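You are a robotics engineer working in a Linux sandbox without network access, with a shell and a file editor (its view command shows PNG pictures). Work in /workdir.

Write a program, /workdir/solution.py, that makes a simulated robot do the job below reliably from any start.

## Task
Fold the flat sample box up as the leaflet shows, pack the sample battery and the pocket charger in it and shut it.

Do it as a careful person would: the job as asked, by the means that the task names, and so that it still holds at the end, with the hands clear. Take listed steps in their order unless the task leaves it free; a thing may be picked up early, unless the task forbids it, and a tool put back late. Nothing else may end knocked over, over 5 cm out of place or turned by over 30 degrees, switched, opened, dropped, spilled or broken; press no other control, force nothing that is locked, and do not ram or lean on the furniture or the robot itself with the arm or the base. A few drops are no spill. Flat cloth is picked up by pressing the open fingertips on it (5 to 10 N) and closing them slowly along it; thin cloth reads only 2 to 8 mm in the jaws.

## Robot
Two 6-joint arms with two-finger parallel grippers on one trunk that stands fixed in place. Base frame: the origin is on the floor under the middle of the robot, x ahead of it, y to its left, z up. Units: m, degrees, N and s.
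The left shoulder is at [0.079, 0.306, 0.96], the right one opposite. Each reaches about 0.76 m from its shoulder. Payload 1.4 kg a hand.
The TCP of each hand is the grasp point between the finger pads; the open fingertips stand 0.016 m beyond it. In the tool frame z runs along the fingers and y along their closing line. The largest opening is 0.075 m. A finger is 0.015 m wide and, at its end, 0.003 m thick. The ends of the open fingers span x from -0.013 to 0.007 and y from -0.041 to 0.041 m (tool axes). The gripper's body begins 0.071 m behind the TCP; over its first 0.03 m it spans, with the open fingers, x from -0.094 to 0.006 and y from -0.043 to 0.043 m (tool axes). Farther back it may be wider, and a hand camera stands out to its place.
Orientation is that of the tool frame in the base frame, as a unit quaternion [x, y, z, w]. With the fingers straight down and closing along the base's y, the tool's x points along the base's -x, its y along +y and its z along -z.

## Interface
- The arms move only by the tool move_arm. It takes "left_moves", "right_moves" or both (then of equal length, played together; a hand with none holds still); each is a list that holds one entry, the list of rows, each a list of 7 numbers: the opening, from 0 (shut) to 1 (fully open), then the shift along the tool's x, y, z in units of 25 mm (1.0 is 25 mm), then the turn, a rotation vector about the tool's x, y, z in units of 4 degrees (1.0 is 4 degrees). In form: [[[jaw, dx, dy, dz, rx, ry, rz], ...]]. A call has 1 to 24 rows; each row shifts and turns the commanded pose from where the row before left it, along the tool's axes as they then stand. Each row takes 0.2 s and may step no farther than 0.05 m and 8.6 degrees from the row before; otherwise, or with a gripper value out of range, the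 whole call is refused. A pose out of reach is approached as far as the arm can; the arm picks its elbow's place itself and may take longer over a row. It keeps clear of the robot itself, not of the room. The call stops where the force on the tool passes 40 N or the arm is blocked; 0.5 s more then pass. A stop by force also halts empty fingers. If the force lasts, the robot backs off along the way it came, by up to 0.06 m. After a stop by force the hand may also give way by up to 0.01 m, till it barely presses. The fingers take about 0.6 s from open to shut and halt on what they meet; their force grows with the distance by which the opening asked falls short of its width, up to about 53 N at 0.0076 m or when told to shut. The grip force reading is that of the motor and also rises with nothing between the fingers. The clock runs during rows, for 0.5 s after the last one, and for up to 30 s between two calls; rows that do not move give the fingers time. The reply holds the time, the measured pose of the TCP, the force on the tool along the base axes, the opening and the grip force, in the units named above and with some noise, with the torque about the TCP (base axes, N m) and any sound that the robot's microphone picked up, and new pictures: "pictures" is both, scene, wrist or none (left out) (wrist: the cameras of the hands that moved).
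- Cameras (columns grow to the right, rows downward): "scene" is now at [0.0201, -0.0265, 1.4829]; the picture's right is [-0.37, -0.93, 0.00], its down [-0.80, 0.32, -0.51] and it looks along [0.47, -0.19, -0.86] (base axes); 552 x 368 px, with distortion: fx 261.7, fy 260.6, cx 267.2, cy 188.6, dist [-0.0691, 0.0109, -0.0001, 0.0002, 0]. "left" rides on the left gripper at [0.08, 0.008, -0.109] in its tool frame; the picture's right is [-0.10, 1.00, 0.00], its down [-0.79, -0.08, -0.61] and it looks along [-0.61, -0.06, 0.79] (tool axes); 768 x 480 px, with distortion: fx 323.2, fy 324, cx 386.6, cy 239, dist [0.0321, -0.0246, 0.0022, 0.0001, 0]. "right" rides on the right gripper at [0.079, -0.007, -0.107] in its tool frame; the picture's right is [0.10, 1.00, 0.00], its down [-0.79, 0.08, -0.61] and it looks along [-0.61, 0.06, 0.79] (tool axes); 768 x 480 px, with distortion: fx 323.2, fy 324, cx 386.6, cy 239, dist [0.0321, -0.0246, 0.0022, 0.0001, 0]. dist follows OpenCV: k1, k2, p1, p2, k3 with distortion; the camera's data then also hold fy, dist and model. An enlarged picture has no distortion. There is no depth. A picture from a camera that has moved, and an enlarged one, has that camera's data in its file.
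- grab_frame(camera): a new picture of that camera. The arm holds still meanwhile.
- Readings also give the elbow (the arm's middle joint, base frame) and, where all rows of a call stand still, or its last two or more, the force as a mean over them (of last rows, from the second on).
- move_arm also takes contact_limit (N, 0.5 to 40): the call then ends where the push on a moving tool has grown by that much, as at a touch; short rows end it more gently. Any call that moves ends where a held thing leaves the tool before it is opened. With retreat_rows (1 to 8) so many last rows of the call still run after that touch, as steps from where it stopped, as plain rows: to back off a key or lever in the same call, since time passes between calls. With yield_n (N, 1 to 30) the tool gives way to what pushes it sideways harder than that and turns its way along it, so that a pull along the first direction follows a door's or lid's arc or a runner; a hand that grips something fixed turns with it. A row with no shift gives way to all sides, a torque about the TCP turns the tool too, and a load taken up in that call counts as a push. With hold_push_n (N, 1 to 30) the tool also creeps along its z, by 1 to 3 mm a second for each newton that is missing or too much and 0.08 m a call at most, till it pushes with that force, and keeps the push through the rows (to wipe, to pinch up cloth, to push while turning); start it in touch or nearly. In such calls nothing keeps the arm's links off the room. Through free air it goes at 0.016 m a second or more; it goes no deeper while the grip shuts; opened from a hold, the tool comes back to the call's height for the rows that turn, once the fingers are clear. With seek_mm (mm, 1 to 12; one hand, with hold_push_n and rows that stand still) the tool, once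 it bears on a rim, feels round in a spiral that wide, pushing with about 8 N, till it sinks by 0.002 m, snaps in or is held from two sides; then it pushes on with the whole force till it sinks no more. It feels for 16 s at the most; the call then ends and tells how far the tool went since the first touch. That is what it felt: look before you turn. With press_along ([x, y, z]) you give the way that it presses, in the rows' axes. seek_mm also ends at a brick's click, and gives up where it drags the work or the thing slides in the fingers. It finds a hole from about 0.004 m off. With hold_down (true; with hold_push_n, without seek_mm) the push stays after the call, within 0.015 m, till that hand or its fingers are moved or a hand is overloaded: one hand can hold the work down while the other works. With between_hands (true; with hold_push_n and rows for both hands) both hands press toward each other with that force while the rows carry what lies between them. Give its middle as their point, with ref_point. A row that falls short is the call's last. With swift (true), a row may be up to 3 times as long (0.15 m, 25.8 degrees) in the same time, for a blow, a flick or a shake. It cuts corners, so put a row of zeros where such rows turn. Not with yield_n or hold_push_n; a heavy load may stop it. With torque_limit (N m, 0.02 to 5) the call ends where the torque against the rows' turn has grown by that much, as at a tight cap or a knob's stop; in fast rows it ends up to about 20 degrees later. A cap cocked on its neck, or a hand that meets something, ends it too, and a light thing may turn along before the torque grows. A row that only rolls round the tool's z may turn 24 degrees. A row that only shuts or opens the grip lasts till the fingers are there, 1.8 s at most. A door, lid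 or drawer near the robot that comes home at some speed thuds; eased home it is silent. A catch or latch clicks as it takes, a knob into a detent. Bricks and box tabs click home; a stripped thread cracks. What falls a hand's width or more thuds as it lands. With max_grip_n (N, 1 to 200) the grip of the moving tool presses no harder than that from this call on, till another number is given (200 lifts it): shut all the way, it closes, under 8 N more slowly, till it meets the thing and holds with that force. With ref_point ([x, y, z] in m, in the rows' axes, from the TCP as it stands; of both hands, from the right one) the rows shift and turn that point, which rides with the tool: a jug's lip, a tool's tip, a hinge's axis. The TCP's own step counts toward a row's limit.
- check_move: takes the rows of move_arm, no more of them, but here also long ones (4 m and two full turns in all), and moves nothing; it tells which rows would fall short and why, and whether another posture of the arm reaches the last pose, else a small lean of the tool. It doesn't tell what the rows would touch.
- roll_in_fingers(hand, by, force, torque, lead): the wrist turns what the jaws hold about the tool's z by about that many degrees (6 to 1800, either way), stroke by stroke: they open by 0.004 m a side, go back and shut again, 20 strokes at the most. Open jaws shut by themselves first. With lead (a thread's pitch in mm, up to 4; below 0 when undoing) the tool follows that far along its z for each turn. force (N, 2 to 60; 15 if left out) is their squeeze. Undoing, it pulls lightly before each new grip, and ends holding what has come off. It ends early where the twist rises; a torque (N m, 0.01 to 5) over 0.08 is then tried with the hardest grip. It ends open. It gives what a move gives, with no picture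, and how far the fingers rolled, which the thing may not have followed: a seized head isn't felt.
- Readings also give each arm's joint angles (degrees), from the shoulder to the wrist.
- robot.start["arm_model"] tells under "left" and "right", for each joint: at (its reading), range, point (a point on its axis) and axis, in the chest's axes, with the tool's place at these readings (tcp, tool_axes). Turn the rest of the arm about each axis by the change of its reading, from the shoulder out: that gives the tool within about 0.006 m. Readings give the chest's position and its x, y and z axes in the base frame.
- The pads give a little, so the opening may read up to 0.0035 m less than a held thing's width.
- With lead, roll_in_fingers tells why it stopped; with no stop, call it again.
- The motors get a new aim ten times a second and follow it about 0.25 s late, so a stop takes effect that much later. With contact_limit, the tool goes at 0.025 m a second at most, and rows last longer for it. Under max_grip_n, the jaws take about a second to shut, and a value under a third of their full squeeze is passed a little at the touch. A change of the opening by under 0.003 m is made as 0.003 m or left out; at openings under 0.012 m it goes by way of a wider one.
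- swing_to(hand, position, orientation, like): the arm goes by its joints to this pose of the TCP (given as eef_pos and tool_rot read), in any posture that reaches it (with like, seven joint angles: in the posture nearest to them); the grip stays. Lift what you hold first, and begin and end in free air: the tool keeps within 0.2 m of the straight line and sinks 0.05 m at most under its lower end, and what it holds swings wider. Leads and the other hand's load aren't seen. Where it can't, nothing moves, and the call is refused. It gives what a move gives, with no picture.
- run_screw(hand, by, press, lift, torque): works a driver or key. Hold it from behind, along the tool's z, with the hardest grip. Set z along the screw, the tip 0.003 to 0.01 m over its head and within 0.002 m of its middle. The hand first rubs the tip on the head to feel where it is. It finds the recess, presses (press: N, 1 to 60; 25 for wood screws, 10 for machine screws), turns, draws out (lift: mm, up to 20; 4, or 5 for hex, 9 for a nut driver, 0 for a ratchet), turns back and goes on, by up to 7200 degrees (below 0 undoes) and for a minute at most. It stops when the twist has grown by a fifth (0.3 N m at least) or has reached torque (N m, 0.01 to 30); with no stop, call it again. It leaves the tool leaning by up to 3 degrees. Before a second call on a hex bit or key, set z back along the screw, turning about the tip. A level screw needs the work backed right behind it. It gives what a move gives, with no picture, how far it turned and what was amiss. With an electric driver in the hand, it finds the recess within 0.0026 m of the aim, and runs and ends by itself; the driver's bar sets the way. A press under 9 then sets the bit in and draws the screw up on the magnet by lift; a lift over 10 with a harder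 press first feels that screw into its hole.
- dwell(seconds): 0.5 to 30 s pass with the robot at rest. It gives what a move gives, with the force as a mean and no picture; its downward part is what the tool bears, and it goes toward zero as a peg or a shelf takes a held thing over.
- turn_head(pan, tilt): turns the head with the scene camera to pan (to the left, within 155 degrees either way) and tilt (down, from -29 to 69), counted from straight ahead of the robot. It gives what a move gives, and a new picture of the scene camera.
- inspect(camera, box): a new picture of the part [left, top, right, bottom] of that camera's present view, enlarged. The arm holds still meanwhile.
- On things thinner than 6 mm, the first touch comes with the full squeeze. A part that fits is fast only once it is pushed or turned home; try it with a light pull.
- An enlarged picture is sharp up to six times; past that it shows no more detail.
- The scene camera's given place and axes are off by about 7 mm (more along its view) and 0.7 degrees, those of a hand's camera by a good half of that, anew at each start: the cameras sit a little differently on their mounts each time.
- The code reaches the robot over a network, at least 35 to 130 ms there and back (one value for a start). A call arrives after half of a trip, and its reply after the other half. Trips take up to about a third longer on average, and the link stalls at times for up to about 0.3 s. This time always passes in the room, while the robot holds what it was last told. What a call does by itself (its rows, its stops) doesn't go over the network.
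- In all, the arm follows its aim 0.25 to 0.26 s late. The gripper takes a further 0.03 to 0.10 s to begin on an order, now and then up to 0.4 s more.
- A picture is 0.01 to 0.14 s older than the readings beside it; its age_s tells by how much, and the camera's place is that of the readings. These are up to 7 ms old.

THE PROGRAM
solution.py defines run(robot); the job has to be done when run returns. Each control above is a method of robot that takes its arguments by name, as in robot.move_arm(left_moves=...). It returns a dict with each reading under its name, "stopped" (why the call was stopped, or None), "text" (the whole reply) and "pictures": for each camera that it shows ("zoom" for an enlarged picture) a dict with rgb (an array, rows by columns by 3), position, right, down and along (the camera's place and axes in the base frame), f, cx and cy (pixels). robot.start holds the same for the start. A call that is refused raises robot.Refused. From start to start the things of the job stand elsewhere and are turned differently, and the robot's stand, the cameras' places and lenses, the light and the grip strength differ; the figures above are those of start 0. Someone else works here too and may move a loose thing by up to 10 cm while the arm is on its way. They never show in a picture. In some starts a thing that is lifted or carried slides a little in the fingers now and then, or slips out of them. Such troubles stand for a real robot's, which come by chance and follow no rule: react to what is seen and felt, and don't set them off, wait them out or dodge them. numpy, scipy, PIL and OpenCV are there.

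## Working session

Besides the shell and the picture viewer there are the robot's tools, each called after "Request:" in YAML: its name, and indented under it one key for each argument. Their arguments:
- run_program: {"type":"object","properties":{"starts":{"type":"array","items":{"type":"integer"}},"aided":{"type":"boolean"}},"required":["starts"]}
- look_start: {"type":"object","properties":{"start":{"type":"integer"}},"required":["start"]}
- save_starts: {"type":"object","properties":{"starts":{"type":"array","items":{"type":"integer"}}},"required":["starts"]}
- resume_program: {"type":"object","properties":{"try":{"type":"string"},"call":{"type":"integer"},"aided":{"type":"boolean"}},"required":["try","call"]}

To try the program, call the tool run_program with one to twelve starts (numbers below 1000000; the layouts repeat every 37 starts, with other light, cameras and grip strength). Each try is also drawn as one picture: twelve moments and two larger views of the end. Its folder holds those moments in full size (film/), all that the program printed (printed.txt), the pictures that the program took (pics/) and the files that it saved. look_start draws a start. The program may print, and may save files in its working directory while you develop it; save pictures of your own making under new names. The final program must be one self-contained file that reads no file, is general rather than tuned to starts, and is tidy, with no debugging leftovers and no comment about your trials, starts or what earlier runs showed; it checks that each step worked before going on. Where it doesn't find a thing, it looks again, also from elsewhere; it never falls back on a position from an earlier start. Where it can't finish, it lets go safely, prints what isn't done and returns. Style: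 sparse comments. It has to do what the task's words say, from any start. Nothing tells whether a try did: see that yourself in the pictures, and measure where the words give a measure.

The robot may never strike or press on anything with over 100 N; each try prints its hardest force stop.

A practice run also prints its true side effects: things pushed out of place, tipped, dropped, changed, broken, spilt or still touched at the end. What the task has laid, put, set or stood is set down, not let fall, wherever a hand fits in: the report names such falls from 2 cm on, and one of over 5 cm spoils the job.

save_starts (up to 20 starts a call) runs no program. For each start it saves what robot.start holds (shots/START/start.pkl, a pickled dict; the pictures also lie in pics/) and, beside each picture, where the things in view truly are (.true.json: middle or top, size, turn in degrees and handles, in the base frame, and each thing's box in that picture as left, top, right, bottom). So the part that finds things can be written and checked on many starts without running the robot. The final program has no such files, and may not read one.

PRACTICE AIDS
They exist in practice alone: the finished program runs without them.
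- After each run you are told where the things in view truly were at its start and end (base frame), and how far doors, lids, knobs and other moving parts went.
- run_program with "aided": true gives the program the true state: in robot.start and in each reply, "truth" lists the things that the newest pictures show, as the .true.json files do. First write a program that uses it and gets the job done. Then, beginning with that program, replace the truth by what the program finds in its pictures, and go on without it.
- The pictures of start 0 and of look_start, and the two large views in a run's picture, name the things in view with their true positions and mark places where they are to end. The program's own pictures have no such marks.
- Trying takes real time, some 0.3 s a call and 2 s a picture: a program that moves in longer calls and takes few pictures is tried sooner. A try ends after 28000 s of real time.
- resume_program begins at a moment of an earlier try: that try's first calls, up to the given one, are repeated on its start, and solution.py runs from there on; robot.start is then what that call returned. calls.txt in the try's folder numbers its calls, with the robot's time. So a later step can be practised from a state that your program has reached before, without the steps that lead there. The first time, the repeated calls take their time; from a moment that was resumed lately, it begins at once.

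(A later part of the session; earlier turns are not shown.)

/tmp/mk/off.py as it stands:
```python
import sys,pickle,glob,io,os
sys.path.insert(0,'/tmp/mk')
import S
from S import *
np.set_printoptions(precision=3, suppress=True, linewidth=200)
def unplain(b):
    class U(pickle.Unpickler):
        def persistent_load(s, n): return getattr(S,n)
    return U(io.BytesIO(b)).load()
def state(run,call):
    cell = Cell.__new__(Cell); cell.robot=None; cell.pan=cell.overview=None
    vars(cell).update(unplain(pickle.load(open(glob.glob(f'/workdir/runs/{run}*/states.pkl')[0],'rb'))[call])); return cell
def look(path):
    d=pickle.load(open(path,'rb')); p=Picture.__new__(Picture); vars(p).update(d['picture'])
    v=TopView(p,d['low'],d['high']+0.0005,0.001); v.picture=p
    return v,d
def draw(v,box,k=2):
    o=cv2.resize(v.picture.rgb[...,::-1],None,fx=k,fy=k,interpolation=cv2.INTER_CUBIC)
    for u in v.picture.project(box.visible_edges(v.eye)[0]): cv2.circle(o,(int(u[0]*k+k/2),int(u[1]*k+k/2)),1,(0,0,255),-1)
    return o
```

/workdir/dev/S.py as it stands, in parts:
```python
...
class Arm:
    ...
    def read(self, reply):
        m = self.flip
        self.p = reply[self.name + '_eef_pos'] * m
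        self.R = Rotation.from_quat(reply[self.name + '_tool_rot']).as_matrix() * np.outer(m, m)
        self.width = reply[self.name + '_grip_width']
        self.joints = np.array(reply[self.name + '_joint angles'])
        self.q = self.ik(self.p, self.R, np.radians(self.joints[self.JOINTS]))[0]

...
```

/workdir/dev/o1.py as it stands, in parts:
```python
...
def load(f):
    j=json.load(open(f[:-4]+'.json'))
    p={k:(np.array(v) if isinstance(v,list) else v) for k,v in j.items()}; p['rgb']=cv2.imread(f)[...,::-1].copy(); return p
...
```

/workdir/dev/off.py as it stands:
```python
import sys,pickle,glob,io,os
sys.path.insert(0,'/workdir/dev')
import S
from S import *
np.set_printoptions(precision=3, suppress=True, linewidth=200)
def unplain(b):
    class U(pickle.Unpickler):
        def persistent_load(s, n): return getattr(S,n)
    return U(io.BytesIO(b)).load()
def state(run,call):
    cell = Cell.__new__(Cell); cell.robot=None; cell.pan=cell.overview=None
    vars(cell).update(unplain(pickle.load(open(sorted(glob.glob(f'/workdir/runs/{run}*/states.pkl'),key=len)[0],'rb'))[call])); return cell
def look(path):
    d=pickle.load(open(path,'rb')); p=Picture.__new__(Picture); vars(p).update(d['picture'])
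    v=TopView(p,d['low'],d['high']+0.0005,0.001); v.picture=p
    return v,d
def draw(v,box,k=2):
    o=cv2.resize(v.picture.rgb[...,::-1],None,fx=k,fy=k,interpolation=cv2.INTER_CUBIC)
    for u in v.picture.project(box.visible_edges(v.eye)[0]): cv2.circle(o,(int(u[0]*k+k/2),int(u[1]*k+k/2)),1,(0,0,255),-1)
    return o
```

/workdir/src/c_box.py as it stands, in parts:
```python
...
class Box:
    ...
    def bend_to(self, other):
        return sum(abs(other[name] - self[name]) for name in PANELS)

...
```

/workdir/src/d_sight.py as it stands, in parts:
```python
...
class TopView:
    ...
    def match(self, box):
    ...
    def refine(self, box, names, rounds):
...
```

```bash
cd /workdir && cat src/g_job.py; cat dev/z9.py; diff dev/src_068/d_sight.py src/d_sight.py
```

```text
def reaching(arm, point):
    """Tool orientations for pressing on that point, the most natural first."""
    x, y = point[:2] - arm.point[0, :2]
    return [tool(np.degrees(np.arctan2(y, x)) + turn, tilt, roll) for tilt in (12, 22, 30, 36, 43)
            for turn, roll in ((0, 0), (-40, 0), (40, 0), (0, 90), (0, -90))]


class Drag:
    """Closed fingertips that press on the first point of a path and draw it along."""

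    def __init__(self, cell, press, choices, height=0.04):
        """Takes for each arm the first of its paths that leaves it room."""
        self.paths, self.down, self.up, obstacles = {}, -press * Z, height * Z, cell.obstacles()

        def space(ways):
            first = ways[arm][0]
            body = arm.balls(arm.solve(first.tip, first.R)[0], 0)[SOLID]
            raised = obstacles[obstacles[:, 2] > TABLE + 0.025]
            ways = {hand: [way[0].but(self.up)] + way for hand, way in ways.items()}
            return min(leeway(cell, ways), gap(body, raised) + 0.005)

        for arm, paths in choices.items():
            options = [{**self.paths, arm: [Pose(point, R, 0, self.down) for point in path]}
                       for path in paths for R in reaching(arm, path[0])]
            self.paths = roomy(options, space)

    def hover(self):
        return {arm: path[0].but(self.up) for arm, path in self.paths.items()}

    def draw(self, cell):
        down, landings, ways = self.down, {}, {}
        for arm, path in self.paths.items():
            first = path[0].but()
            landings[arm] = [first.but(0.015 * Z), first.but(0.005 * Z), first,
                             first.but(force=down / 2), first.but(force=down)]
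            moves = [(b, b.tip - a.tip) for a, b in zip(path, path[1:])]
            way = [pose.but(force=down - 0.45 * down[2] * move / (np.linalg.norm(move) + 0.001))
                   for pose, move in moves]
            ways[arm] = way + way[-1:] * 2
        cell.go(landings, step=0.012)
        cell.go(ways, step=0.012)
        cell.arrive({arm: way[-1] for arm, way in ways.items()})
        ends = {arm: Pose(*arm.real()) for arm in ways}
        cell.go({arm: [end.but(force=down), end, end, end.but(0.04 * Z)]
                 for arm, end in ends.items()})


def between(box, place, count=7):
    return [box.moved(x) for x in np.linspace(box.place, place, count)]


def slide_item(cell, item, goal):
    def drag_from(top, height):
        return Drag(cell, 5.5, {arm: [np.linspace(top, vec(*goal, top[2]), 3)]}, height)

    if over_box(cell, item, 0.02):
        raise Hitch(f'the {item.name} lies on the box')
    arm = hand_for(cell, item)
    cell.travel(drag_from(item.top(), 0.09).hover())
    if not item.near(seen := cell.spot(item, arm, 0.16), 0.045):
        raise Hitch(f'the {item.name} has moved')
    drag = drag_from((2 * seen.top() + item.top()) / 3, 0.04)
    cell.travel(drag.hover())
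    drag.draw(cell)
    item.place = vec(*goal, item.place[2])
    cell.park()
    cell.find(item)


def over_box(cell, item, margin):
    return distances(item.place[None], cell.box.cloud(['floor', 'back wall', 'lid'])).min() < margin


def distances(points, cloud):
    return np.linalg.norm(points[:, None, :2] - cloud[:, :2], axis=2).min(1)


def free_spot(cell, item, cloud):
    """The nearest spot for the item that is in easy reach and well away from the cloud."""
    spots, side = cell.table.spots, np.sign(item.place[1])
    others = [other.cloud() for other in cell.placed_items(but=item)]
    clearance = distances(spots, np.concatenate([cloud, cell.table.wall] + others))
    reach = np.linalg.norm(spots - (0.06, 0.3 * side), axis=1)
    cost = (np.linalg.norm(spots - item.place[:2], axis=1) + 20 * np.maximum(0.105 - clearance, 0)
            + 5 * np.maximum(np.abs(reach - 0.35) - 0.1, 0))
    best = spots[cost.argsort()[:240:4]]
    graspable = (spot for spot in best if grasp(cell, item.moved(vec(*spot, item.place[2]))))
    return next(graspable, best[0])


def upright(box):
    return box['near side'] > 70


def move_box(cell, place):
    steps = between(cell.box, place)
    if upright(cell.box):
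        holds = roomy(([side_hold(cell, sx, box) for box in steps] for sx in (-1, 1)),
                      lambda holds: leeway(cell, {cell.right: [hold.pose for hold in holds]}), 0)
        cell.approach({cell.right: holds[0].hover()})
        holds[0].land(1)
        cell.go({cell.right: [hold.pressed(1) for hold in holds + holds[-1:]]}, step=0.012, turn=4)
        cell.arrive({cell.right: holds[-1].pressed(1)})
        holds[-1].pose = Pose(*cell.right.real(), 0)
        holds[-1].leave()
    else:
        def paths(*ys):
            return [[box.at('floor', x, y, CARD) for box in steps[::2]]
                    for y in ys for x in (0, 0.05, -0.05)]

        drag = Drag(cell, 8, {cell.left: paths(0.22, 0.19, 0.15, 0.1),
                              cell.right: paths(-0.16, -0.1, -0.05)})
        cell.approach(drag.hover())
        drag.draw(cell)
    cell.box = steps[-1]
    cell.park()
    cell.see()


def work_place(cell, action, afresh=False):
    """The place for the box that leaves the action room enough, with the least upheaval."""
    home = vec(0.4, -0.048, 0)

    def try_hold(rehearsal):
        if upright(cell.box):
            rehearsal.go({cell.right: [side_hold(rehearsal, -1).pressed(1)]})

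    def score(place):
        least = min(Rehearsal(cell, place, trial).least for trial in (action, try_hold))
        upheaval = np.abs(place - cell.box.place) + 2 * np.abs(place - home)
        turned = min(abs(place[2] - cell.box.place[2]), 12)
        return min(least, 0.014) - upheaval @ (0.01, 0.01, 3e-5) + afresh * 5e-4 * turned

    starts = [home + off for off in itertools.product((-0.03, 0.03), (-0.08, 0), (-65, -20, 0, 20))]
    starts = sorted(starts + [cell.box.place], key=score)[-2:]
    found = [climb(score, start, np.diag([0.02, 0.03, 10]), 3) for start in starts]
    return max(found, key=lambda result: result[1])[0]


def arrange(cell, action, afresh):
    """Brings the box to where there is room for the action, and clears the items out of the way."""
    if cell.box['back wall'] > 60:  # the lid is in the way of the grip that moves the box
        return
    for tolerance in (0.005, 0.007, 0.01, 0.015, 1):
        loose = [item for item in cell.items if not item.packed]
        for item in loose:
            cell.find(item)
        trial = Rehearsal(cell, cell.box.place, action)
        if afresh or trial.least < 0.01 - tolerance and tolerance < 1:
            better = Rehearsal(cell, work_place(cell, action, afresh), action)
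            if afresh or better.least > trial.least + tolerance - 0.002:
                trial, afresh = better, False
        place = trial.box.place
        swept = np.concatenate(trial.swept + [box.cloud() for box in between(cell.box, place, 4)])
        for item in loose * 3:
            if distances(item.cloud(), swept).min() < 0.035 and not in_box(cell, item):
                slide_item(cell, item, free_spot(cell, item, swept))
        if (place == cell.box.place).all():
            return
        move_box(cell, place)


def in_box(cell, item):
    return (np.abs(cell.box.local(item.top())[:2]) < (0.08, 0.06)).all()


def seated(cell, item):
    """Whether the item lies in the box, clear of where the wings and the flap will go."""
    corners = cell.box.local(item.cloud()[:, :3])[:, :2]
    return (np.abs(corners - (0, 0.006)) < (0.078, 0.06)).all()


def hand_for(cell, item):
    return cell.left if item.place[1] > 0 else cell.right


def grasp(cell, item, margin=0.006):
    """A grasp across the item that is in reach and clear of the rest, or None."""
    arm, inside, options = hand_for(cell, item), in_box(cell, item), []
    other, obstacles = cell.other(arm), cell.obstacles(but=item)
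    jaw = (item.size[1] + 0.012) / OPENING if inside else 1
    for azimuth in wrap(item.place[2] + vec(0, 180)):
        pose = Pose(vec(*item.place[:2], TABLE + 0.004 + 2 * CARD * inside), tool(azimuth), jaw)
        body = arm.body(arm.solve(pose.tip, pose.R)[0], jaw)
        space = room(body, other.body(other.aim, other.jaw), obstacles)
        if (space > (0.003 if inside else 0.01)
                and leeway(cell, {arm: [pose.but(0.05 * Z), pose]}) > margin):
            options.append((abs(azimuth + 30 * arm.side), pose))
    return min(options, key=lambda option: option[0])[1] if options else None


def carry_way(cell, item):
    """The room and the poses of a way low round the open lid and over a wall, to the berth."""
    def way(lead, spots):
        points = [(*spot, 0.035) for spot in spots] + [(*spot, 0.078) for spot in spots[1:]]
        points += [(item.berth, 0.004, z) for z in (0.078, 0.016, 0.0055)]
        poses = [Pose(box.at('floor', *point), R, 0) for point in points]
        inboard = min(pose.tip[0] for pose in poses[1:]) - cell.table.edge - 0.035
        return min(leeway(cell, {arm: poses}), inboard, 0.02 + 0.2 * lead), poses

    box, arm = cell.box, hand_for(cell, item)
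    R = tool(wrap(box.place[2] + 90 + 45 * arm.side, 180) - 45 * arm.side)
    if in_box(cell, item):
        return way(0, [])
    x, y, _ = box.local(item.top())
    routes = [(sx * x, [(sx * max(sx * x, 0.15), y), (sx * 0.15, 0.004)]) for sx in (1, -1)]
    routes.append((-y, [(x, min(y, -0.135)), (item.berth, -0.135)]))
    return roomy((way(*route) for route in sorted(routes)[:0:-1]), lambda option: option[0])


def try_carry(rehearsal, item):
    space, way = carry_way(rehearsal, item)
    rehearsal.go({hand_for(rehearsal, item): way})
    rehearsal.rooms.append(space)


def carry_in(cell, item):
    arm, pose, way = hand_for(cell, item), grasp(cell, item, 0), carry_way(cell, item)[1]
    above = (0.07 if in_box(cell, item) else 0.035) * Z
    cell.travel({arm: pose.but(above + 0.015 * Z)})
    seen = cell.spot(item, arm, 0.16)
    if seen is None or not (pose := grasp(cell, seen, 0)) or hand_for(cell, seen) is not arm:
        raise Hitch(f'the {item.name} has moved')
    if not item.near(seen, 0.02):
        item.place = seen.place
        return carry_in(cell, item)

    def check_grip():
        if abs(arm.width - item.size[1] + 0.001) > 0.006:
            raise Hitch(f'the {item.name} is not in the hand')

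    cell.go({arm: [pose.but(above), pose.but(0.02 * Z), pose, pose]})
    cell.go({arm: [pose.but(jaw=0)] * 7}, max_grip_n=25)
    check_grip()
    item.place = None
    cell.go({arm: [pose.but(above, 0)]})
    cell.travel({arm: way[0]})
    cell.go({arm: way[:-1]}, step=0.03)
    check_grip()
    cell.go({arm: [way[-1]] + [way[-1].but(force=-2 * Z)] * 2})
    opened = way[-1].but(jaw=(item.size[1] + 0.008) / OPENING)
    cell.go({arm: [opened] * 3 + [opened.but(0.08 * Z)]}, max_grip_n=200)
    item.place = item.in_berth(cell.box).place


def nudge(cell, item):
    """Draws an item that has come to lie against a wall of the box to its berth."""
    hold = side_hold(cell, 1 if cell.box.local(item.top())[0] < 0 else -1)
    path = np.linspace(item.top(), item.in_berth(cell.box).top(), 3) + 2 * CARD * Z
    drag = Drag(cell, 5.5, {cell.left: [path]})
    cell.approach({cell.right: hold.hover(), **drag.hover()})
    hold.land(3)
    drag.draw(cell)
    hold.leave()


def pack(cell, item):
    if grasp(cell, item):
        carry_in(cell, item)
    elif in_box(cell, item):
        nudge(cell, item)
    else:
        return slide_item(cell, item, free_spot(cell, item, cell.box.cloud()))
    cell.park()
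    cell.see()
    for thing in cell.items:
        if thing.packed:
            thing.place, thing.packed = thing.in_berth(cell.box).place, False
        cell.find(thing)
        thing.packed = seated(cell, thing)


def try_tuck(rehearsal):
    """The box stays where it is shut, so it should stand wholly on the table there."""
    tuck_flap(rehearsal)
    rehearsal.rooms.append(rehearsal.box.place[0] - rehearsal.table.edge - 0.082)


Step = collections.namedtuple('Step', 'name done action trial creases')


def plan(cell):
    """The leaflet's steps in stages; a stage is over once its last step is done."""
    def step(name, done, action, creases, **arguments):
        action = functools.partial(action, **arguments)
        return Step(name, done, action, action, creases)

    def fold(name, angle, action, creases=None, **arguments):
        return step(f'the {name}', lambda: cell.box[name] > angle, action, creases or [(name,)],
                    **arguments)

    def calibration(count, trial):
        return Step('the calibration', lambda: min(arm.sightings for arm in cell.arms) >= count,
                    lambda _: cell.calibrate(count), trial, [])

    def packing(item):
        return Step(f'packing the {item.name}', lambda: item.packed, lambda _: pack(cell, item),
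                    lambda rehearsal: grasp(cell, item) and try_carry(rehearsal, item), [])

    def front_lifted():
        return cell.box.at('inner wall', 0, -0.1892)[2] > TABLE + 0.06 or cell.box['wall top'] > 45

    def lid_lifted():
        return cell.box.at('flap', 0, 0.2978)[2] > TABLE + 0.016

    def tucked():
        return cell.box['back wall'] > 78 and cell.box['lid'] > 68

    def shut():
        return cell.pressed and tucked() and cell.box['back wall'] + cell.box['lid'] > 176

    sides = [fold(part('side', sx), angle, action, sx=sx) for sx in (1, -1)
             for angle, action in ((42, lift_side), (72, set_side))]
    return [
        [calibration(2, None), calibration(5, sides[0].action)],
        sides,
        [*(fold(part('front ear', sx), 76, fold_ear, end=-1, sx=sx) for sx in (1, -1)),
         step('the front wall', front_lifted, lift_front, [FRONT]),
         step('the inner wall', lambda: cell.clicks >= 2, roll_front, [FRONT])],
        [fold(part('back ear', sx), 76, fold_ear, end=1, sx=sx) for sx in (1, -1)],
        [step('lifting the lid', lid_lifted, lift_lid, [BACK[:2]]),
         fold('back wall', 22, fold_back, [BACK[:2]])],
        [*(fold(part('wing', sx), 80, fold_wing, sx=sx) for sx in (1, -1)),
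         fold('flap', 48, fold_flap), *map(packing, cell.items),
         Step('tucking the flap in', tucked, tuck_flap, try_tuck, [BACK]),
         step('shutting the lid', shut, press_lid, [BACK])]]


def attempt(cell, action):
    """Runs the action and parks the arms; after a hitch it lets go first."""
    for _ in range(3):
        try:
            action()
            return cell.park()
        except (Hitch, ArithmeticError, LookupError, ValueError, cv2.error) as hitch:
            print('Hitch:', hitch)
            cell.let_go()
            action = cell.reset_commands


def work(cell):
    """Takes the first step of each stage that is not done; gives the steps that are left."""
    stages = plan(cell)
    while stages:
        tries = collections.Counter()
        while not stages[0][-1].done():
            undone = [step for step in stages[0] if not step.done()]
            step = undone[0]
            tries[step.action] += 1
            if tries[step.action] > 6:
                return list(dict.fromkeys(step.name for step in sum(stages[1:], undone)))

            def act():
                if step.trial:
                    arrange(cell, step.trial, afresh=tries[step.action] in (3, 5))
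                step.action(cell)

            attempt(cell, act)
            attempt(cell, lambda: cell.see(*step.creases))
        stages.pop(0)
    return []


def run(robot):
    cell = Cell(robot)
    attempt(cell, cell.reset_commands)
    for _ in range(3):
        if cell.table is None:
            attempt(cell, cell.survey)
    undone = work(cell) if cell.table else ['all of the job']
    print(f'Not done: {", ".join(undone)}.' if undone else 'The box is folded, packed and shut.')
from off import *
import sys
for d in sorted(glob.glob('/workdir/runs/06[78]_*'))[int(sys.argv[1])::2]:
    for f in sorted(glob.glob(d+'/look*.pkl')):
        r=pickle.load(open(f,'rb'))
        if not r['groups']: continue
        v,r=look(f); b=Box(*r['before']); g=r['groups'][0]; old=Box(*r['after'])
        if g[0].endswith('side') and b[g[0]]>42: b=b.bent(g[0],81)
        n=v.fit(b,r['loose'],r['groups'])
        if old.bend_to(n)>5 or np.abs(n.place-old.place)[:2].max()>.002: print(f[14:],{k:(round(b[k]),round(old[k]),round(n[k]),r['truth'] and round(np.nan_to_num(r['truth'][1][k],nan=-1))) for k in PANELS if abs(old[k]-n[k])>2},(n.place-old.place),flush=True)
222c222,223
<             box = max((self.refine(b, group, 2) for b in tried), key=self.match)
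---
>             box = max((self.refine(b, group, 2) for b in tried),
>                       key=lambda b: self.match(b) - 25 * min(box.bend_to(b), 15))
230c231
<             return self.match(shaped(x)) - 8 * np.abs(x - start)[3:].sum()
---
>             return self.match(shaped(x)) - 8 * box.bend_to(shaped(x))
```

```bash
cd /workdir && cat dev/z10.py; python3 - <<'E'
import pickle,numpy as np
R=pickle.load(open('/tmp/z10_0.pkl','rb'))+pickle.load(open('/tmp/z10_1.pkl','rb'))
print(len(R)); print(R[0])
import collections
D=collections.defaultdict(list)
for name,f,before,after,c in R:
    # margin of best over those near 'before'
    near=[d for d,a in c if abs(a-before)<12]
    if near and abs(after-before)>12: D[name].append(round(max(near)))
for k,v in D.items(): print(k,sorted(v)[::-1][:12],len(v))
E
```

```text
from off import *
import sys
out=[]
for d in sorted(glob.glob('/workdir/runs/06[78]_*'))[int(sys.argv[1])::2]:
    for f in sorted(glob.glob(d+'/look*.pkl')):
        r=pickle.load(open(f,'rb'))
        if not r['groups'] or len(r['groups'][0])>1: continue
        v,r=look(f); g=r['groups'][0]; old=Box(*r['after']); b=Box(*r['before'])
        c=[v.refine(old.bent(g,a),g,2) for a in (0,30,60,70,82,100)]+[v.refine(old,g,2)]
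        m=[(round(v.match(x)-v.match(old)),round(x[g[0]])) for x in c]
        out.append((g[0],f[15:],b[g[0]],old[g[0]],m))
pickle.dump(out,open(f'/tmp/z10_{sys.argv[1]}.pkl','wb'))
268
('far side', '67_start12/look0092.pkl', 0.0, np.float64(72.5), [(-769, -3), (-769, -3), (-36, 72), (-15, 73), (-15, 73), (-15, 73), (0, 72)])
far side [-369, -447, -468, -485, -485, -490, -491, -495, -504, -509, -638, -642] 24
near front ear [-113, -146, -181, -182, -183, -191, -196, -200, -208, -210, -210, -211] 23
near back ear [-69, -79, -90, -96, -114, -120, -128, -131, -135, -160, -161, -169] 23
far wing [-2572, -2657, -2713, -2718, -2748, -2776, -2784, -2890, -2925, -2928, -2951, -2956] 18
near side [-30, -572, -749, -804, -908, -1310] 6
far front ear [-2584, -2708] 2
```

```bash
cd /workdir && cat dev/ed.py && python3 - <<'E'
p='src/d_sight.py'
s=open(p).read()
a="""            box = max((self.refine(b, group, 2) for b in tried),
                      key=lambda b: self.match(b) - 25 * min(box.bend_to(b), 15))
"""
b="""            standing = len(group) == 1 and box[group[0]] > 76  # edge-on, its lean hardly shows
            box = max((self.refine(b, group, 2) for b in tried),
                      key=lambda b: self.match(b) - 12 * standing * min(box.bend_to(b), 15))
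"""
assert a in s
open(p,'w').write(s.replace(a,b))
E
./build && nproc && cd dev && (timeout 560 python3 z9.py 0 > /tmp/z9_0.txt 2>&1 & timeout 560 python3 z9.py 1 > /tmp/z9_1.txt 2>&1; wait; cat /tmp/z9_0.txt /tmp/z9_1.txt)
```

```text
def sub(f,a,b):
    f='/workdir/src/'+f.replace('.py','')+'.py' if not f.startswith(('dev','/')) else f
    s=open(f).read(); assert s.count(a)==1,(f,a,s.count(a)); open(f,'w').write(s.replace(a,b))
def swap(f,name,new):
    import re
    f='/workdir/src/'+f.replace('.py','')+'.py'; s=open(f).read()
    m=re.search(r'^( *)(def|class) '+name+r'\b.*?(?=\n\n\1?\S|\n\n\n|\Z)',s,re.S|re.M); ind=m.group(1)
    e=re.compile(r'\n\n+(?= {0,%d}\S)|\n*\Z'%len(ind)).search(s,m.start()); open(f,'w').write(s[:m.start()]+new.strip('\n')+s[e.start():])
2
068_start38/look0154.pkl {'near side': (81, 70, 82, -1)} [-0.004 -0.002 -0.75 ]
068_start38/look0193.pkl {'near side': (81, 70, 82, -1)} [-0.004 -0.002 -0.938]
068_start38/look0206.pkl {'near side': (81, 70, 82, -1)} [-0.004 -0.002 -0.75 ]
```

```bash
cd /workdir && cat dev/mock.py dev/z4.py
```

```text
"""kinematic mock: python3 mock.py SEED... ; seed<20 = true layout, else shuffled. env DIST=1 disturbs"""
from off import *
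import json,time,traceback
V=int(os.environ.get('V',0))
class W: pass
def say(*a):
    W.notes.append(' '.join(map(str,a)))
    if V: print('   ',W.notes[-1])
def truth(k):
    t={x['name']:x for x in json.load(open(f'/workdir/shots/{k}/pics/000_scene.true.json'))['things']}
    return t
TR={k:truth(k) for k in range(20)}
def wrapf(owner,name):
    def deco(f):
        old=getattr(owner,name); setattr(owner,name,lambda *a,**k:f(old,*a,**k))
    return deco
def who():
    return '<'.join([f.name for f in traceback.extract_stack()[-3:-12:-1] if f.name not in('<lambda>','_','attempt','work','go','act')][:4])
@wrapf(S.Rig,'go')
def _(old,s,ways,step=0.02,turn=8,**o):
    rows=s.rows(ways,step,turn); W.h=getattr(W,'h',0)+sum(np.abs([r[0] for r in v]).sum() for v in rows.values()); w=who(); W.t+=0.2*max(map(len,rows.values()))+0.6
    free=w.startswith('travel'); obs=s.obstacles() if s.table else None; worst={}
    for i in range(max(map(len,rows.values()))):
        for arm in rows:
            row,q,cmd=rows[arm][i]; qc,miss=arm.ik(*cmd,arm.qc); arm.qc=qc; arm.jaw=row[0]; arm.aim=q; arm.command=cmd
            held=[it for it in W.items if np.linalg.norm(arm.real(q)[0][:2]-it.place[:2])<0.02 and arm.real(q)[0][2]<TABLE+.012] if 'max_grip_n' in o and row[0]==0 and o['max_grip_n']<100 else []
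            if held: arm.held=held[0]
            if row[0]>0 and arm.held: arm.held.place=vec(*arm.real(q)[0][:2],W.box.place[2]+90); arm.held=None
            arm.width=arm.held.size[1] if arm.held else row[0]*OPENING
            b=arm.balls(qc,arm.jaw,False); o_=s.other(arm)
            c={'reach':0.003-miss,'trunk':trunk_gap(b)-0.002,'arms':gap(b,o_.balls(o_.qc,o_.jaw,False))}
            t=arm.balls(qc)[SOLID] if 0 else arm.balls(qc,arm.jaw)[SOLID]
            if obs is not None:
                c['leaflet']=gap(t,s.table.wall)+.005
                if free and not (W.box['lid']>60 and s.box['lid']<60): c['things']=gap(t,obs)+0.004; c['table']=(t[:,2]-t[:,3]).min()-TABLE
                else:
                    loose=[it.cloud() for it in s.placed_items() if not any(x in w for x in('carry','slide','nudge','draw')) and not in_box(s,it)]
                    if loose: c['item']=gap(t,np.concatenate(loose))
            for k,v in c.items():
                if v<worst.get((k,arm.name),0): worst[k,arm.name]=v
    for arm in rows: arm.q=arm.aim; arm.p,arm.R=arm.fk(arm.q)[:2]
    if worst: say('!!',w,{k:round(v*1e3) for k,v in worst.items()},'box',s.box and s.box.place)
@wrapf(S.Rig,'wait')
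def _(old,s,t): W.t+=t
S.Cell.feel_card=lambda s,a:None
S.Cell.expect=lambda s,a,p:None
S.Cell.face=lambda s,p:None
S.Rig.reset_commands=lambda s:None
def see(s,*g): s.box=W.box; s.clicks=W.clicks
S.Cell.see=see
def disturb(kind,thing):
    if W.dist and W.dist[0]==kind:
        W.dist[1]-=1
        if W.dist[1]<0:
            W.dist=None
            for _ in range(200):
                a=W.r.uniform(0,6.3); new=thing.moved(thing.place+(W.r.uniform(.04,.1)*np.cos(a),W.r.uniform(.04,.1)*np.sin(a),W.r.uniform(-20,20)))
                rest=np.concatenate([t.cloud() for t in [W.box]+W.items if t is not thing and not (kind=='box' and in_box(W.cell,t))]+[W.cell.table.wall[W.cell.table.wall[:,2]<TABLE+.01]])
                if new.place[0]>W.cell.table.edge+.05 and distances(new.cloud(),rest).min()>.015: break
            say('disturbed',kind,thing.place,'->',new.place)
            if kind=='box': shift_box(new.place)
            else: thing.place=new.place
def approach(s,goals):
    s.travel(goals); disturb('box',W.box)
    if (np.abs(W.box.place-s.box.place)>(.008,.008,4)).any(): raise Hitch('the box has moved')
S.Cell.approach=approach
def sight(s,arm,pose): s.approach({arm:pose}); arm.sightings+=1
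S.Cell.sight=sight
def spot(s,item,arm=None,radius=.1):
    t=next(i for i in W.items if i.name==item.name)
    if arm: disturb('item',t)
    return item.moved(t.place.copy())
S.Cell.spot=spot
def find(s,item): item.place=s.spot(item).place
S.Cell.find=find
@wrapf(S.Hitch,'__init__')
def _(old,s,*a): say('!! HITCH',a,who())
def shift_box(place):
    new=W.box.moved(place)
    for it in W.items:
        l=W.box.local(it.top())
        if (abs(l[:2])<(.08,.06)).all(): it.place=vec(*new.at('floor',*l)[:2],it.place[2]+place[2]-W.box.place[2])
    W.box=new
@wrapf(S,'move_box')
def _(old,cell,place):
    say('move',cell.box.place,'->',place); W.moves+=1; W.goal=place; old(cell,place)
@wrapf(S.Hold,'leave')
def _(old,s):
    if 'move_box' in who(): shift_box(W.goal+W.r.normal(0,1,3)*(.002,.002,.7))
    old(s)
@wrapf(S.Drag,'draw')
def _(old,s,cell):
    old(s,cell)
    if 'move_box' in who(): shift_box(W.goal+W.r.normal(0,1,3)*(.003,.004,1))
    else:
        p=next(iter(s.paths.values())); it=min(W.items,key=lambda i:np.linalg.norm(i.place[:2]-p[0].tip[:2])); it.place=it.place+(*(p[-1].tip-p[0].tip)[:2],W.r.normal(0,15))
@wrapf(S,'slide_item')
def _(old,cell,item,goal):
    say('slide',item.name,item.place,'->',goal); W.slides+=1
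    d=min(distances(item.moved(vec(*p,item.place[2])).cloud(),cell.box.cloud()).min() for p in np.linspace(item.place[:2],goal,8))
    if d<0.008: say('!! slide crosses box',round(d*1e3))
    old(cell,item,goal)
def effect(name,f):
    @wrapf(S,name)
    def _(old,cell,**k):
        old(cell,**k)
        if not isinstance(cell,Rehearsal): say(name,k,cell.box.place); e=f(**k); W.box=W.box.bent(list(e),*e.values()); W.clicks=2*(W.box['inner wall']>90)
U=lambda a,b:W.r.uniform(a,b)
effect('lift_side',lambda sx:{part('side',sx):U(62,74)})
effect('set_side',lambda sx:{part('side',sx):U(76,82)})
effect('fold_ear',lambda end,sx:{part('front ear' if end<0 else 'back ear',sx):U(88,95)})
effect('lift_front',lambda:dict(zip(FRONT,(U(42,55),5,2))))
effect('roll_front',lambda:dict(zip(TRAY,(90,81,98,90,90,90,90))))
effect('lift_lid',lambda:dict(zip(BACK,(U(4,7),U(6,11)))))
effect('fold_back',lambda:{'back wall':U(26,42),'lid':U(9,14)})
effect('fold_wing',lambda sx:{part('wing',sx):U(88,94)})
effect('fold_flap',lambda:{'flap':U(52,63)})
effect('tuck_flap',lambda:dict(zip(BACK,(88,84,80))))
effect('press_lid',lambda:dict(zip(BACK,(88,92,87))))
class Robot: Refused=KeyError
def one(seed):
    r=W.r=np.random.default_rng(seed); k=seed%20; W.notes=[]; W.t=W.moves=W.slides=W.clicks=0; t0=time.time()
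    W.dist=[('box',int(r.integers(0,32))),('item',int(r.integers(0,2)))][int(r.random()<.4)] if os.environ.get('DIST') else None; W.dist=W.dist and list(W.dist)
    robot=Robot(); robot.start=pickle.load(open(f'/workdir/shots/{k}/start.pkl','rb')); cell=W.cell=Cell(robot)
    def place(t,name,add=0): return vec(*t[name]['centre'][:2],t[name]['yaw']+add)
    box=place(TR[k],'flat sample box'); items=[place(TR[k],n,90) if n in TR[k] else vec(.45,.4*s,20) for n,s in(('sample battery',1),('pocket charger',-1))]
    pic=Picture(robot.start['pictures']['scene'],cell.arms); m=1
    def things(b,its): return [Box(b)]+[i.moved(p) for i,p in zip(cell.items,its)]
    table=Table(TopView(pic,*WHOLE_TABLE,0.004),things(box,items))
    low=table.wall[(table.wall[:,2]<TABLE+.01)&(table.wall[:,0]<.9)&(table.wall[:,0]>table.edge+.3)]; y0=np.median(low[:,1]) if len(low) else 0; x0=np.median(low[:,0]) if len(low) else .8
    table.wall=np.array([(x0+.45*up,y,TABLE+up,.01) for y in np.arange(y0-.2,y0+.21,.016) for up in np.arange(0,.28,.025)])
    x,y=np.meshgrid(np.arange(table.edge+.055,.85,.012),np.arange(-.6,.6,.012)); table.spots=np.c_[x.ravel(),y.ravel()]
    if seed>=20:
        foot=table.wall[table.wall[:,2]<TABLE+.01]
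        for _ in range(3000):
            box=vec(r.uniform(.35,.54),r.uniform(-.21,.04),r.uniform(-37,37) if r.random()<.5 else r.uniform(120,195))
            items=[vec(r.uniform(.3,.6),r.uniform(.2,.48),r.uniform(0,180)),vec(r.uniform(.3,.72),r.uniform(-.5,-.23),r.uniform(0,180))]
            a,b,c=(t.cloud() for t in things(box,items))
            if min(distances(p,q).min() for p,q in((a,b),(a,c),(np.r_[a,b,c],foot)))>.03 and min(b[:,0].min(),c[:,0].min(),a[:,0].min()+.05)>table.edge+.01 and np.hypot(items[1][0]-.06,items[1][1]+.3)<.67: break
    if abs(wrap(box[2]))>90:
        cell.left,cell.right=cell.right,cell.left; box=vec(box[0],-box[1],wrap(180-box[2])); items=[p*(1,-1,-1) for p in items]; table.wall[:,1]*=-1
        for a in cell.arms: a.mirror()
    for a in cell.arms:
        a.qc=a.q; a.held=None; a.error=r.multivariate_normal(np.zeros(9),a.doubt)*.8; a.error[6:]=(a.error[6:]+r.normal(0,.004,3))
    W.box=cell.box=Box(box); W.items=[i.moved(p) for i,p in zip(cell.items,items)]
    cell.park(); cell.table=table
    for i in cell.items: cell.find(i)
    import contextlib
    with contextlib.redirect_stdout(sys.stdout if V else io.StringIO()):
        try: left=work(cell)
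        except Exception: left=traceback.format_exc()[-700:]
    bad=[n for n in W.notes if n.startswith(('!!','dist'))]
    print(f'{seed}: box {box} edge {table.edge:.3f} foot {table.wall[:,0].min():.2f} moves {W.moves} slides {W.slides} t {W.t:.0f} h {W.h:.4f} cpu {time.time()-t0:.0f}',left and f'LEFT {left[:2] if isinstance(left,list) else left}' or 'ok')
    for n in list(dict.fromkeys(bad))[:6]: print('     ',n[:200])
    sys.stdout.flush()
if __name__=='__main__':
    for a in sys.argv[1:]: one(int(a))
"""packing only, on the kinematic mock"""
import mock
from mock import *
oldplan=S.plan
def plan(cell):
    W.box=cell.box=Box(vec(max(.4,cell.table.edge+.085),-.048,0),dict(zip(TRAY+BACK+('far wing','near wing','far back ear','near back ear'),(90,81,98,90,90,90,90,32,12,58,90,90,88,88)))); W.clicks=cell.clicks=2
    r=W.r; foot=cell.table.wall[cell.table.wall[:,2]<TABLE+.01]
    for _ in range(3000):
        for it,s in zip(W.items,r.permutation([1,-1])): it.place=vec(r.uniform(.27,.7),s*r.uniform(.12,.52),r.uniform(0,180))
        a,b,c=(t.cloud() for t in [W.box]+W.items)
        if min(distances(p,q).min() for p,q in((a,b),(a,c),(b,c),(np.r_[b,c],foot)))>.035 and min(b[:,0].min(),c[:,0].min())>cell.table.edge+.01 and all(np.hypot(i.place[0]-.06,abs(i.place[1])-.3)<.62 for i in W.items): break
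    say('dist items',[i.place for i in W.items])
    return [oldplan(cell)[5][3:5]]
S.plan=plan
oc=S.carry_in
def carry_in(cell,item):
    sp,way=S.carry_way(cell,item)
    if sp<0.003: say('!! carry room',round(sp*1e3),item.place)
    oc(cell,item)
S.carry_in=carry_in
for a in sys.argv[1:]: one(int(a))
```

```bash
cd /workdir/dev && (OMP_NUM_THREADS=1 timeout 570 python3 mock.py $(seq 0 2 18) > /tmp/m0.txt 2>&1 & OMP_NUM_THREADS=1 timeout 570 python3 mock.py $(seq 1 2 19) > /tmp/m1.txt 2>&1; wait; cat /tmp/m0.txt /tmp/m1.txt)
```

```text
0: box [ 0.532 -0.199 30.   ] edge 0.304 foot 0.73 moves 8 slides 2 t 976 h 8993.9301 cpu 73 ok
2: box [  0.42   -0.002 -11.   ] edge 0.222 foot 0.64 moves 10 slides 0 t 991 h 18041.0944 cpu 89 ok
4: box [ 0.418 -0.02  13.   ] edge 0.256 foot 0.64 moves 9 slides 1 t 929 h 26694.7544 cpu 78 ok
6: box [  0.488   0.009 -10.   ] edge 0.250 foot 0.70 moves 10 slides 1 t 1000 h 36092.1891 cpu 89 ok
8: box [ 0.402  0.079 27.   ] edge 0.212 foot 0.64 moves 9 slides 1 t 997 h 45202.5131 cpu 78 ok
10: box [  0.365  -0.009 -34.   ] edge 0.214 foot 0.66 moves 7 slides 1 t 941 h 53800.8515 cpu 63 ok
12: box [  0.411   0.025 -22.   ] edge 0.272 foot 0.68 moves 10 slides 1 t 998 h 63039.5342 cpu 82 ok
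1: box [ 0.511 -0.093 -5.   ] edge 0.312 foot 0.77 moves 10 slides 2 t 1018 h 9272.3686 cpu 89 ok
3: box [ 0.373 -0.08  -1.   ] edge 0.216 foot 0.61 moves 9 slides 2 t 992 h 18153.5674 cpu 73 ok
5: box [ 0.386 -0.048  0.   ] edge 0.214 foot 0.63 moves 10 slides 2 t 976 h 27102.6092 cpu 89 ok
7: box [ 0.476 -0.158 18.   ] edge 0.220 foot 0.70 moves 9 slides 1 t 937 h 35695.9441 cpu 72 ok
9: box [ 0.43  -0.001 57.   ] edge 0.268 foot 0.74 moves 9 slides 1 t 945 h 44546.7233 cpu 76 ok
11: box [ 0.477 -0.061 -6.   ] edge 0.346 foot 0.72 moves 11 slides 2 t 985 h 53786.3826 cpu 93 ok
```

```bash
cd /workdir && ./build "" && tail -5 solution.py && cat dev/hook.py | head -80; cat dev/sm
```

```text
    except Finished: pass
    except Exception: log(traceback.format_exc()); print(traceback.format_exc()[-600:])
    log('END', f'{time.time()-t0:.0f}s real', {k: round(v) for k, v in Dev.spent.items()}); print('END', tell(Dev.cell), Dev.n, 'calls')


import pickle, glob, time, traceback, os
np.set_printoptions(precision=3, suppress=True, linewidth=200)
class Dev:
    spent = collections.Counter(); n = 0; t = 0; truth = {}; states = {}; looks = []; trace = False; stop = None; shots = False; cams = (); out = open('log.txt', 'w')
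def log(*a):
    print(f'[{Dev.n} {Dev.t:.0f}s]', *a, file=Dev.out, flush=True)
def true_box(cell):
    t = Dev.truth.get('flat sample box')
    if not t: return None
    m = cell.arms[0].flip[1]; far, near = ('right', 'left') if m > 0 else ('left', 'right')
    ang = {k: np.nan for k in PANELS if k != 'floor'}
    for n, v in Dev.truth.items():
        k = n[16:].replace('lid wing', 'wing').replace('lid flap', 'flap').replace(far, 'far').replace(near, 'near')
        if n.startswith('flat sample box') and k in PANELS and 'now' in v: ang[k] = v['now']
    return Box((t['centre'][0], t['centre'][1] * m, t['yaw'] if m > 0 else wrap(180 - t['yaw'])), ang)
def short(n): return ''.join(w[0] for w in n.split()) if ' ' in n else n
ORDER = [part('side', 1), part('side', -1), part('front ear', 1), part('front ear', -1), *FRONT, part('back ear', 1), part('back ear', -1), *BACK, part('wing', 1), part('wing', -1)]
SH = dict(zip(ORDER, 'S+ S- FE+ FE- fr top in BE+ BE- bk lid flap W+ W-'.split()))
def tell(cell, est=True):
    t, b = true_box(cell), cell.box
    if t is None: return f'est {b.place} ' + ' '.join(f'{SH[k]}{b[k]:.0f}' for k in ORDER if abs(b[k]) > 1.5)
    d = b.place - t.place; tilt = Dev.truth['flat sample box'].get('tilt')
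    return (f'box {t.place[0]:.3f} {t.place[1]:.3f} {t.place[2]:.0f} err({d[0]*1e3:.0f},{d[1]*1e3:.0f},{wrap(d[2]):.1f})' + (f' TILT{tilt}' if tilt else '') + ' '
        + ' '.join(f'{SH[k]}~{b[k]:.0f}' if np.isnan(t[k]) else f'{SH[k]}={t[k]:.0f}' + (f'(est {b[k]:.0f})' if est and abs(b[k] - t[k]) > 4 else '') for k in ORDER if abs(t[k]) > 1.5 or abs(b[k]) * est > 1.5))
def patch(owner, name):
    def deco(f):
        old = owner[name] if isinstance(owner, dict) else getattr(owner, name)
        new = lambda *a, **k: f(old, *a, **k)
        owner.__setitem__(name, new) if isinstance(owner, dict) else setattr(owner, name, new)
    return deco
@patch(Rig, 'call')
def _(old, s, control, **k):
    Dev.n += 1
    t0 = time.time(); r = old(s, control, **k); Dev.spent[control] += time.time() - t0; Dev.t = r.get('t', Dev.t)
    if r.get('pictures') or control == 'start':
        for t in r.get('truth', []): Dev.truth[t['name']] = t
    if control == 'move_arm':
        for n in [n for n in Dev.truth if n.startswith('flat sample box ')]: del Dev.truth[n]
    if r.get('heard'): log('heard', r['heard'])
    if r.get('stopped'): log('STOPPED', r['stopped'], '|', r['text'][:300].replace('\n', ' '))
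    return r
@patch(Rig, 'go')
def _(old, s, ways, **k):
    import sys
    who = sys._getframe(2).f_code.co_name; who = sys._getframe(3).f_code.co_name if who == 'track' else who
    if Dev.trace and who not in ('travel', 'let_go') and (Dev.trace is True or who in Dev.trace):
        n = max(map(len, ways.values())); each = Dev.shots
        for i in range(0, n, each or n):
            old(s, {a: (w + w[-1:] * n)[:n][i:i + (each or n)] for a, w in ways.items()}, **k)
            s.head_picture(*s.around_box())
            for a in Dev.cams: s.call('grab_frame', camera=getattr(s, a).name)
            t = true_box(s) or s.box; txt = ''
            for a, w in ways.items():
                p = w[min(len(w), i + (each or n)) - 1]; tip, R = a.real()
                txt += f" {'L' if a is s.left else 'R'}{((tip + R @ p.at - t.at('floor', 0, 0)) @ t.B * 1e3).round().astype(int)}d{((tip + R @ p.at - p.tip - p.R @ p.at) @ t.B * 1e3).round().astype(int)}F{(a.felt(p.at) @ t.B).round().astype(int)}w{a.width*1e3:.1f}"
            log('   ', who, min(n, i + (each or n)), txt, '|', tell(s, False))
    else: old(s, ways, **k)
@patch(Cell, 'see')
def _(old, s, *groups):
    t0 = time.time(); before = s.box
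    try: old(s, *groups)
    finally: log('see', tell(s), f'{time.time()-t0:.0f}s')
@patch(TopView, 'fit')
def _(old, s, box, loose, groups=()):
    b = old(s, box, loose, groups); a = s.agreement(b, s.card)
    if a < 0.88: log('agreement %.2f' % a)
    t = true_box(Dev.cell)
    pickle.dump(dict(picture=Dev.picture.__dict__, low=s.low, high=s.grid[-1, -1], before=(box.place, box.angles), loose=loose, groups=groups, after=(b.place, b.angles), truth=t and (t.place, t.angles)), open(f'look{Dev.n:04d}.pkl', 'wb'))
    return b
@patch(TopView, '__init__')
def _(old, s, picture, *a):
    Dev.picture = picture; old(s, picture, *a)
@patch(Cell, 'find')
def _(old, s, item):
    old(s, item); t = Dev.truth.get({'battery': 'sample battery', 'charger': 'pocket charger'}[item.name]); m = s.arms[0].flip[1]
    e = t and (item.place - (t['centre'][0], t['centre'][1] * m, (t['yaw'] + 90) * m))
    if t is None or Dev.truth.get('last' + item.name) != t['centre'] or abs(e[:2]).max() > 0.02:
        log('find', item.name, item.place, t and f"err({e[0]*1e3:.0f},{e[1]*1e3:.0f},{wrap(e[2], 180):.0f}) z{t['centre'][2]} tilt{t['tilt']}")
    if t: Dev.truth['last' + item.name] = t['centre']
@patch(Arm, 'learn')
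#!/usr/bin/env python3
import sys,re,glob
for d in sorted(glob.glob(f'/workdir/runs/{sys.argv[1]}*')):
    print('##',d.split('/')[-1]); seen={}; last=''; prev=None; n=0; moves=0
    for l in open(d+'/log.txt'):
        l=l.rstrip(); l=re.sub(r'S\+[=~](89|90|91) S-[=~](88|89|90|91) FE\+[=~](89|90) FE-[=~](89|90) fr[=~]9[01] top[=~]\d+(\(est 81\))? in[=~]\d+(\(est 98\))?','TRAY',l)
        if '] see' in l: last=l
        moves+='move_box' in l
        out=None
        if '=====' in l:
            name=l.split('===== ')[1]; seen[name]=seen.get(name,0)+1
            if seen[name]>(2 if 'side' in name or 'calib' in name else 1) or (seen[name]==2 and 'side' in name and not re.search(r'S[+-][=~][4-7]\d \d+s$',last)): out=f'{l}  AGAIN (prev {prev}) after {last[last.find("box"):]}'
            prev=l.split()[0][1:]
        elif re.search('HITCH|STOPPED|agreement|REJECTED|Traceback|Error|TILT|nudge|tilt[1-9]',l): out=l[:170]
        elif m:=re.search(r'find .*err\((-?\d+),(-?\d+),(-?\d+)',l):
            b=re.search(r'err\((-?\d+),(-?\d+)',last)
            if b and (max(abs(int(m[1])-int(b[1])),abs(int(m[2])-int(b[2])))>12 or abs(int(m[3]))>10): out=l
        elif '] see' in l and any(abs(int(a)-int(b))>13 for k,a,b in re.findall(r'(\S+)=(-?\d+)\(est (-?\d+)',l)): out=l
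        if out and n<22: print('  ',out[:230]); n+=1
    print('   last:',last[:200],'| moves',moves)
```

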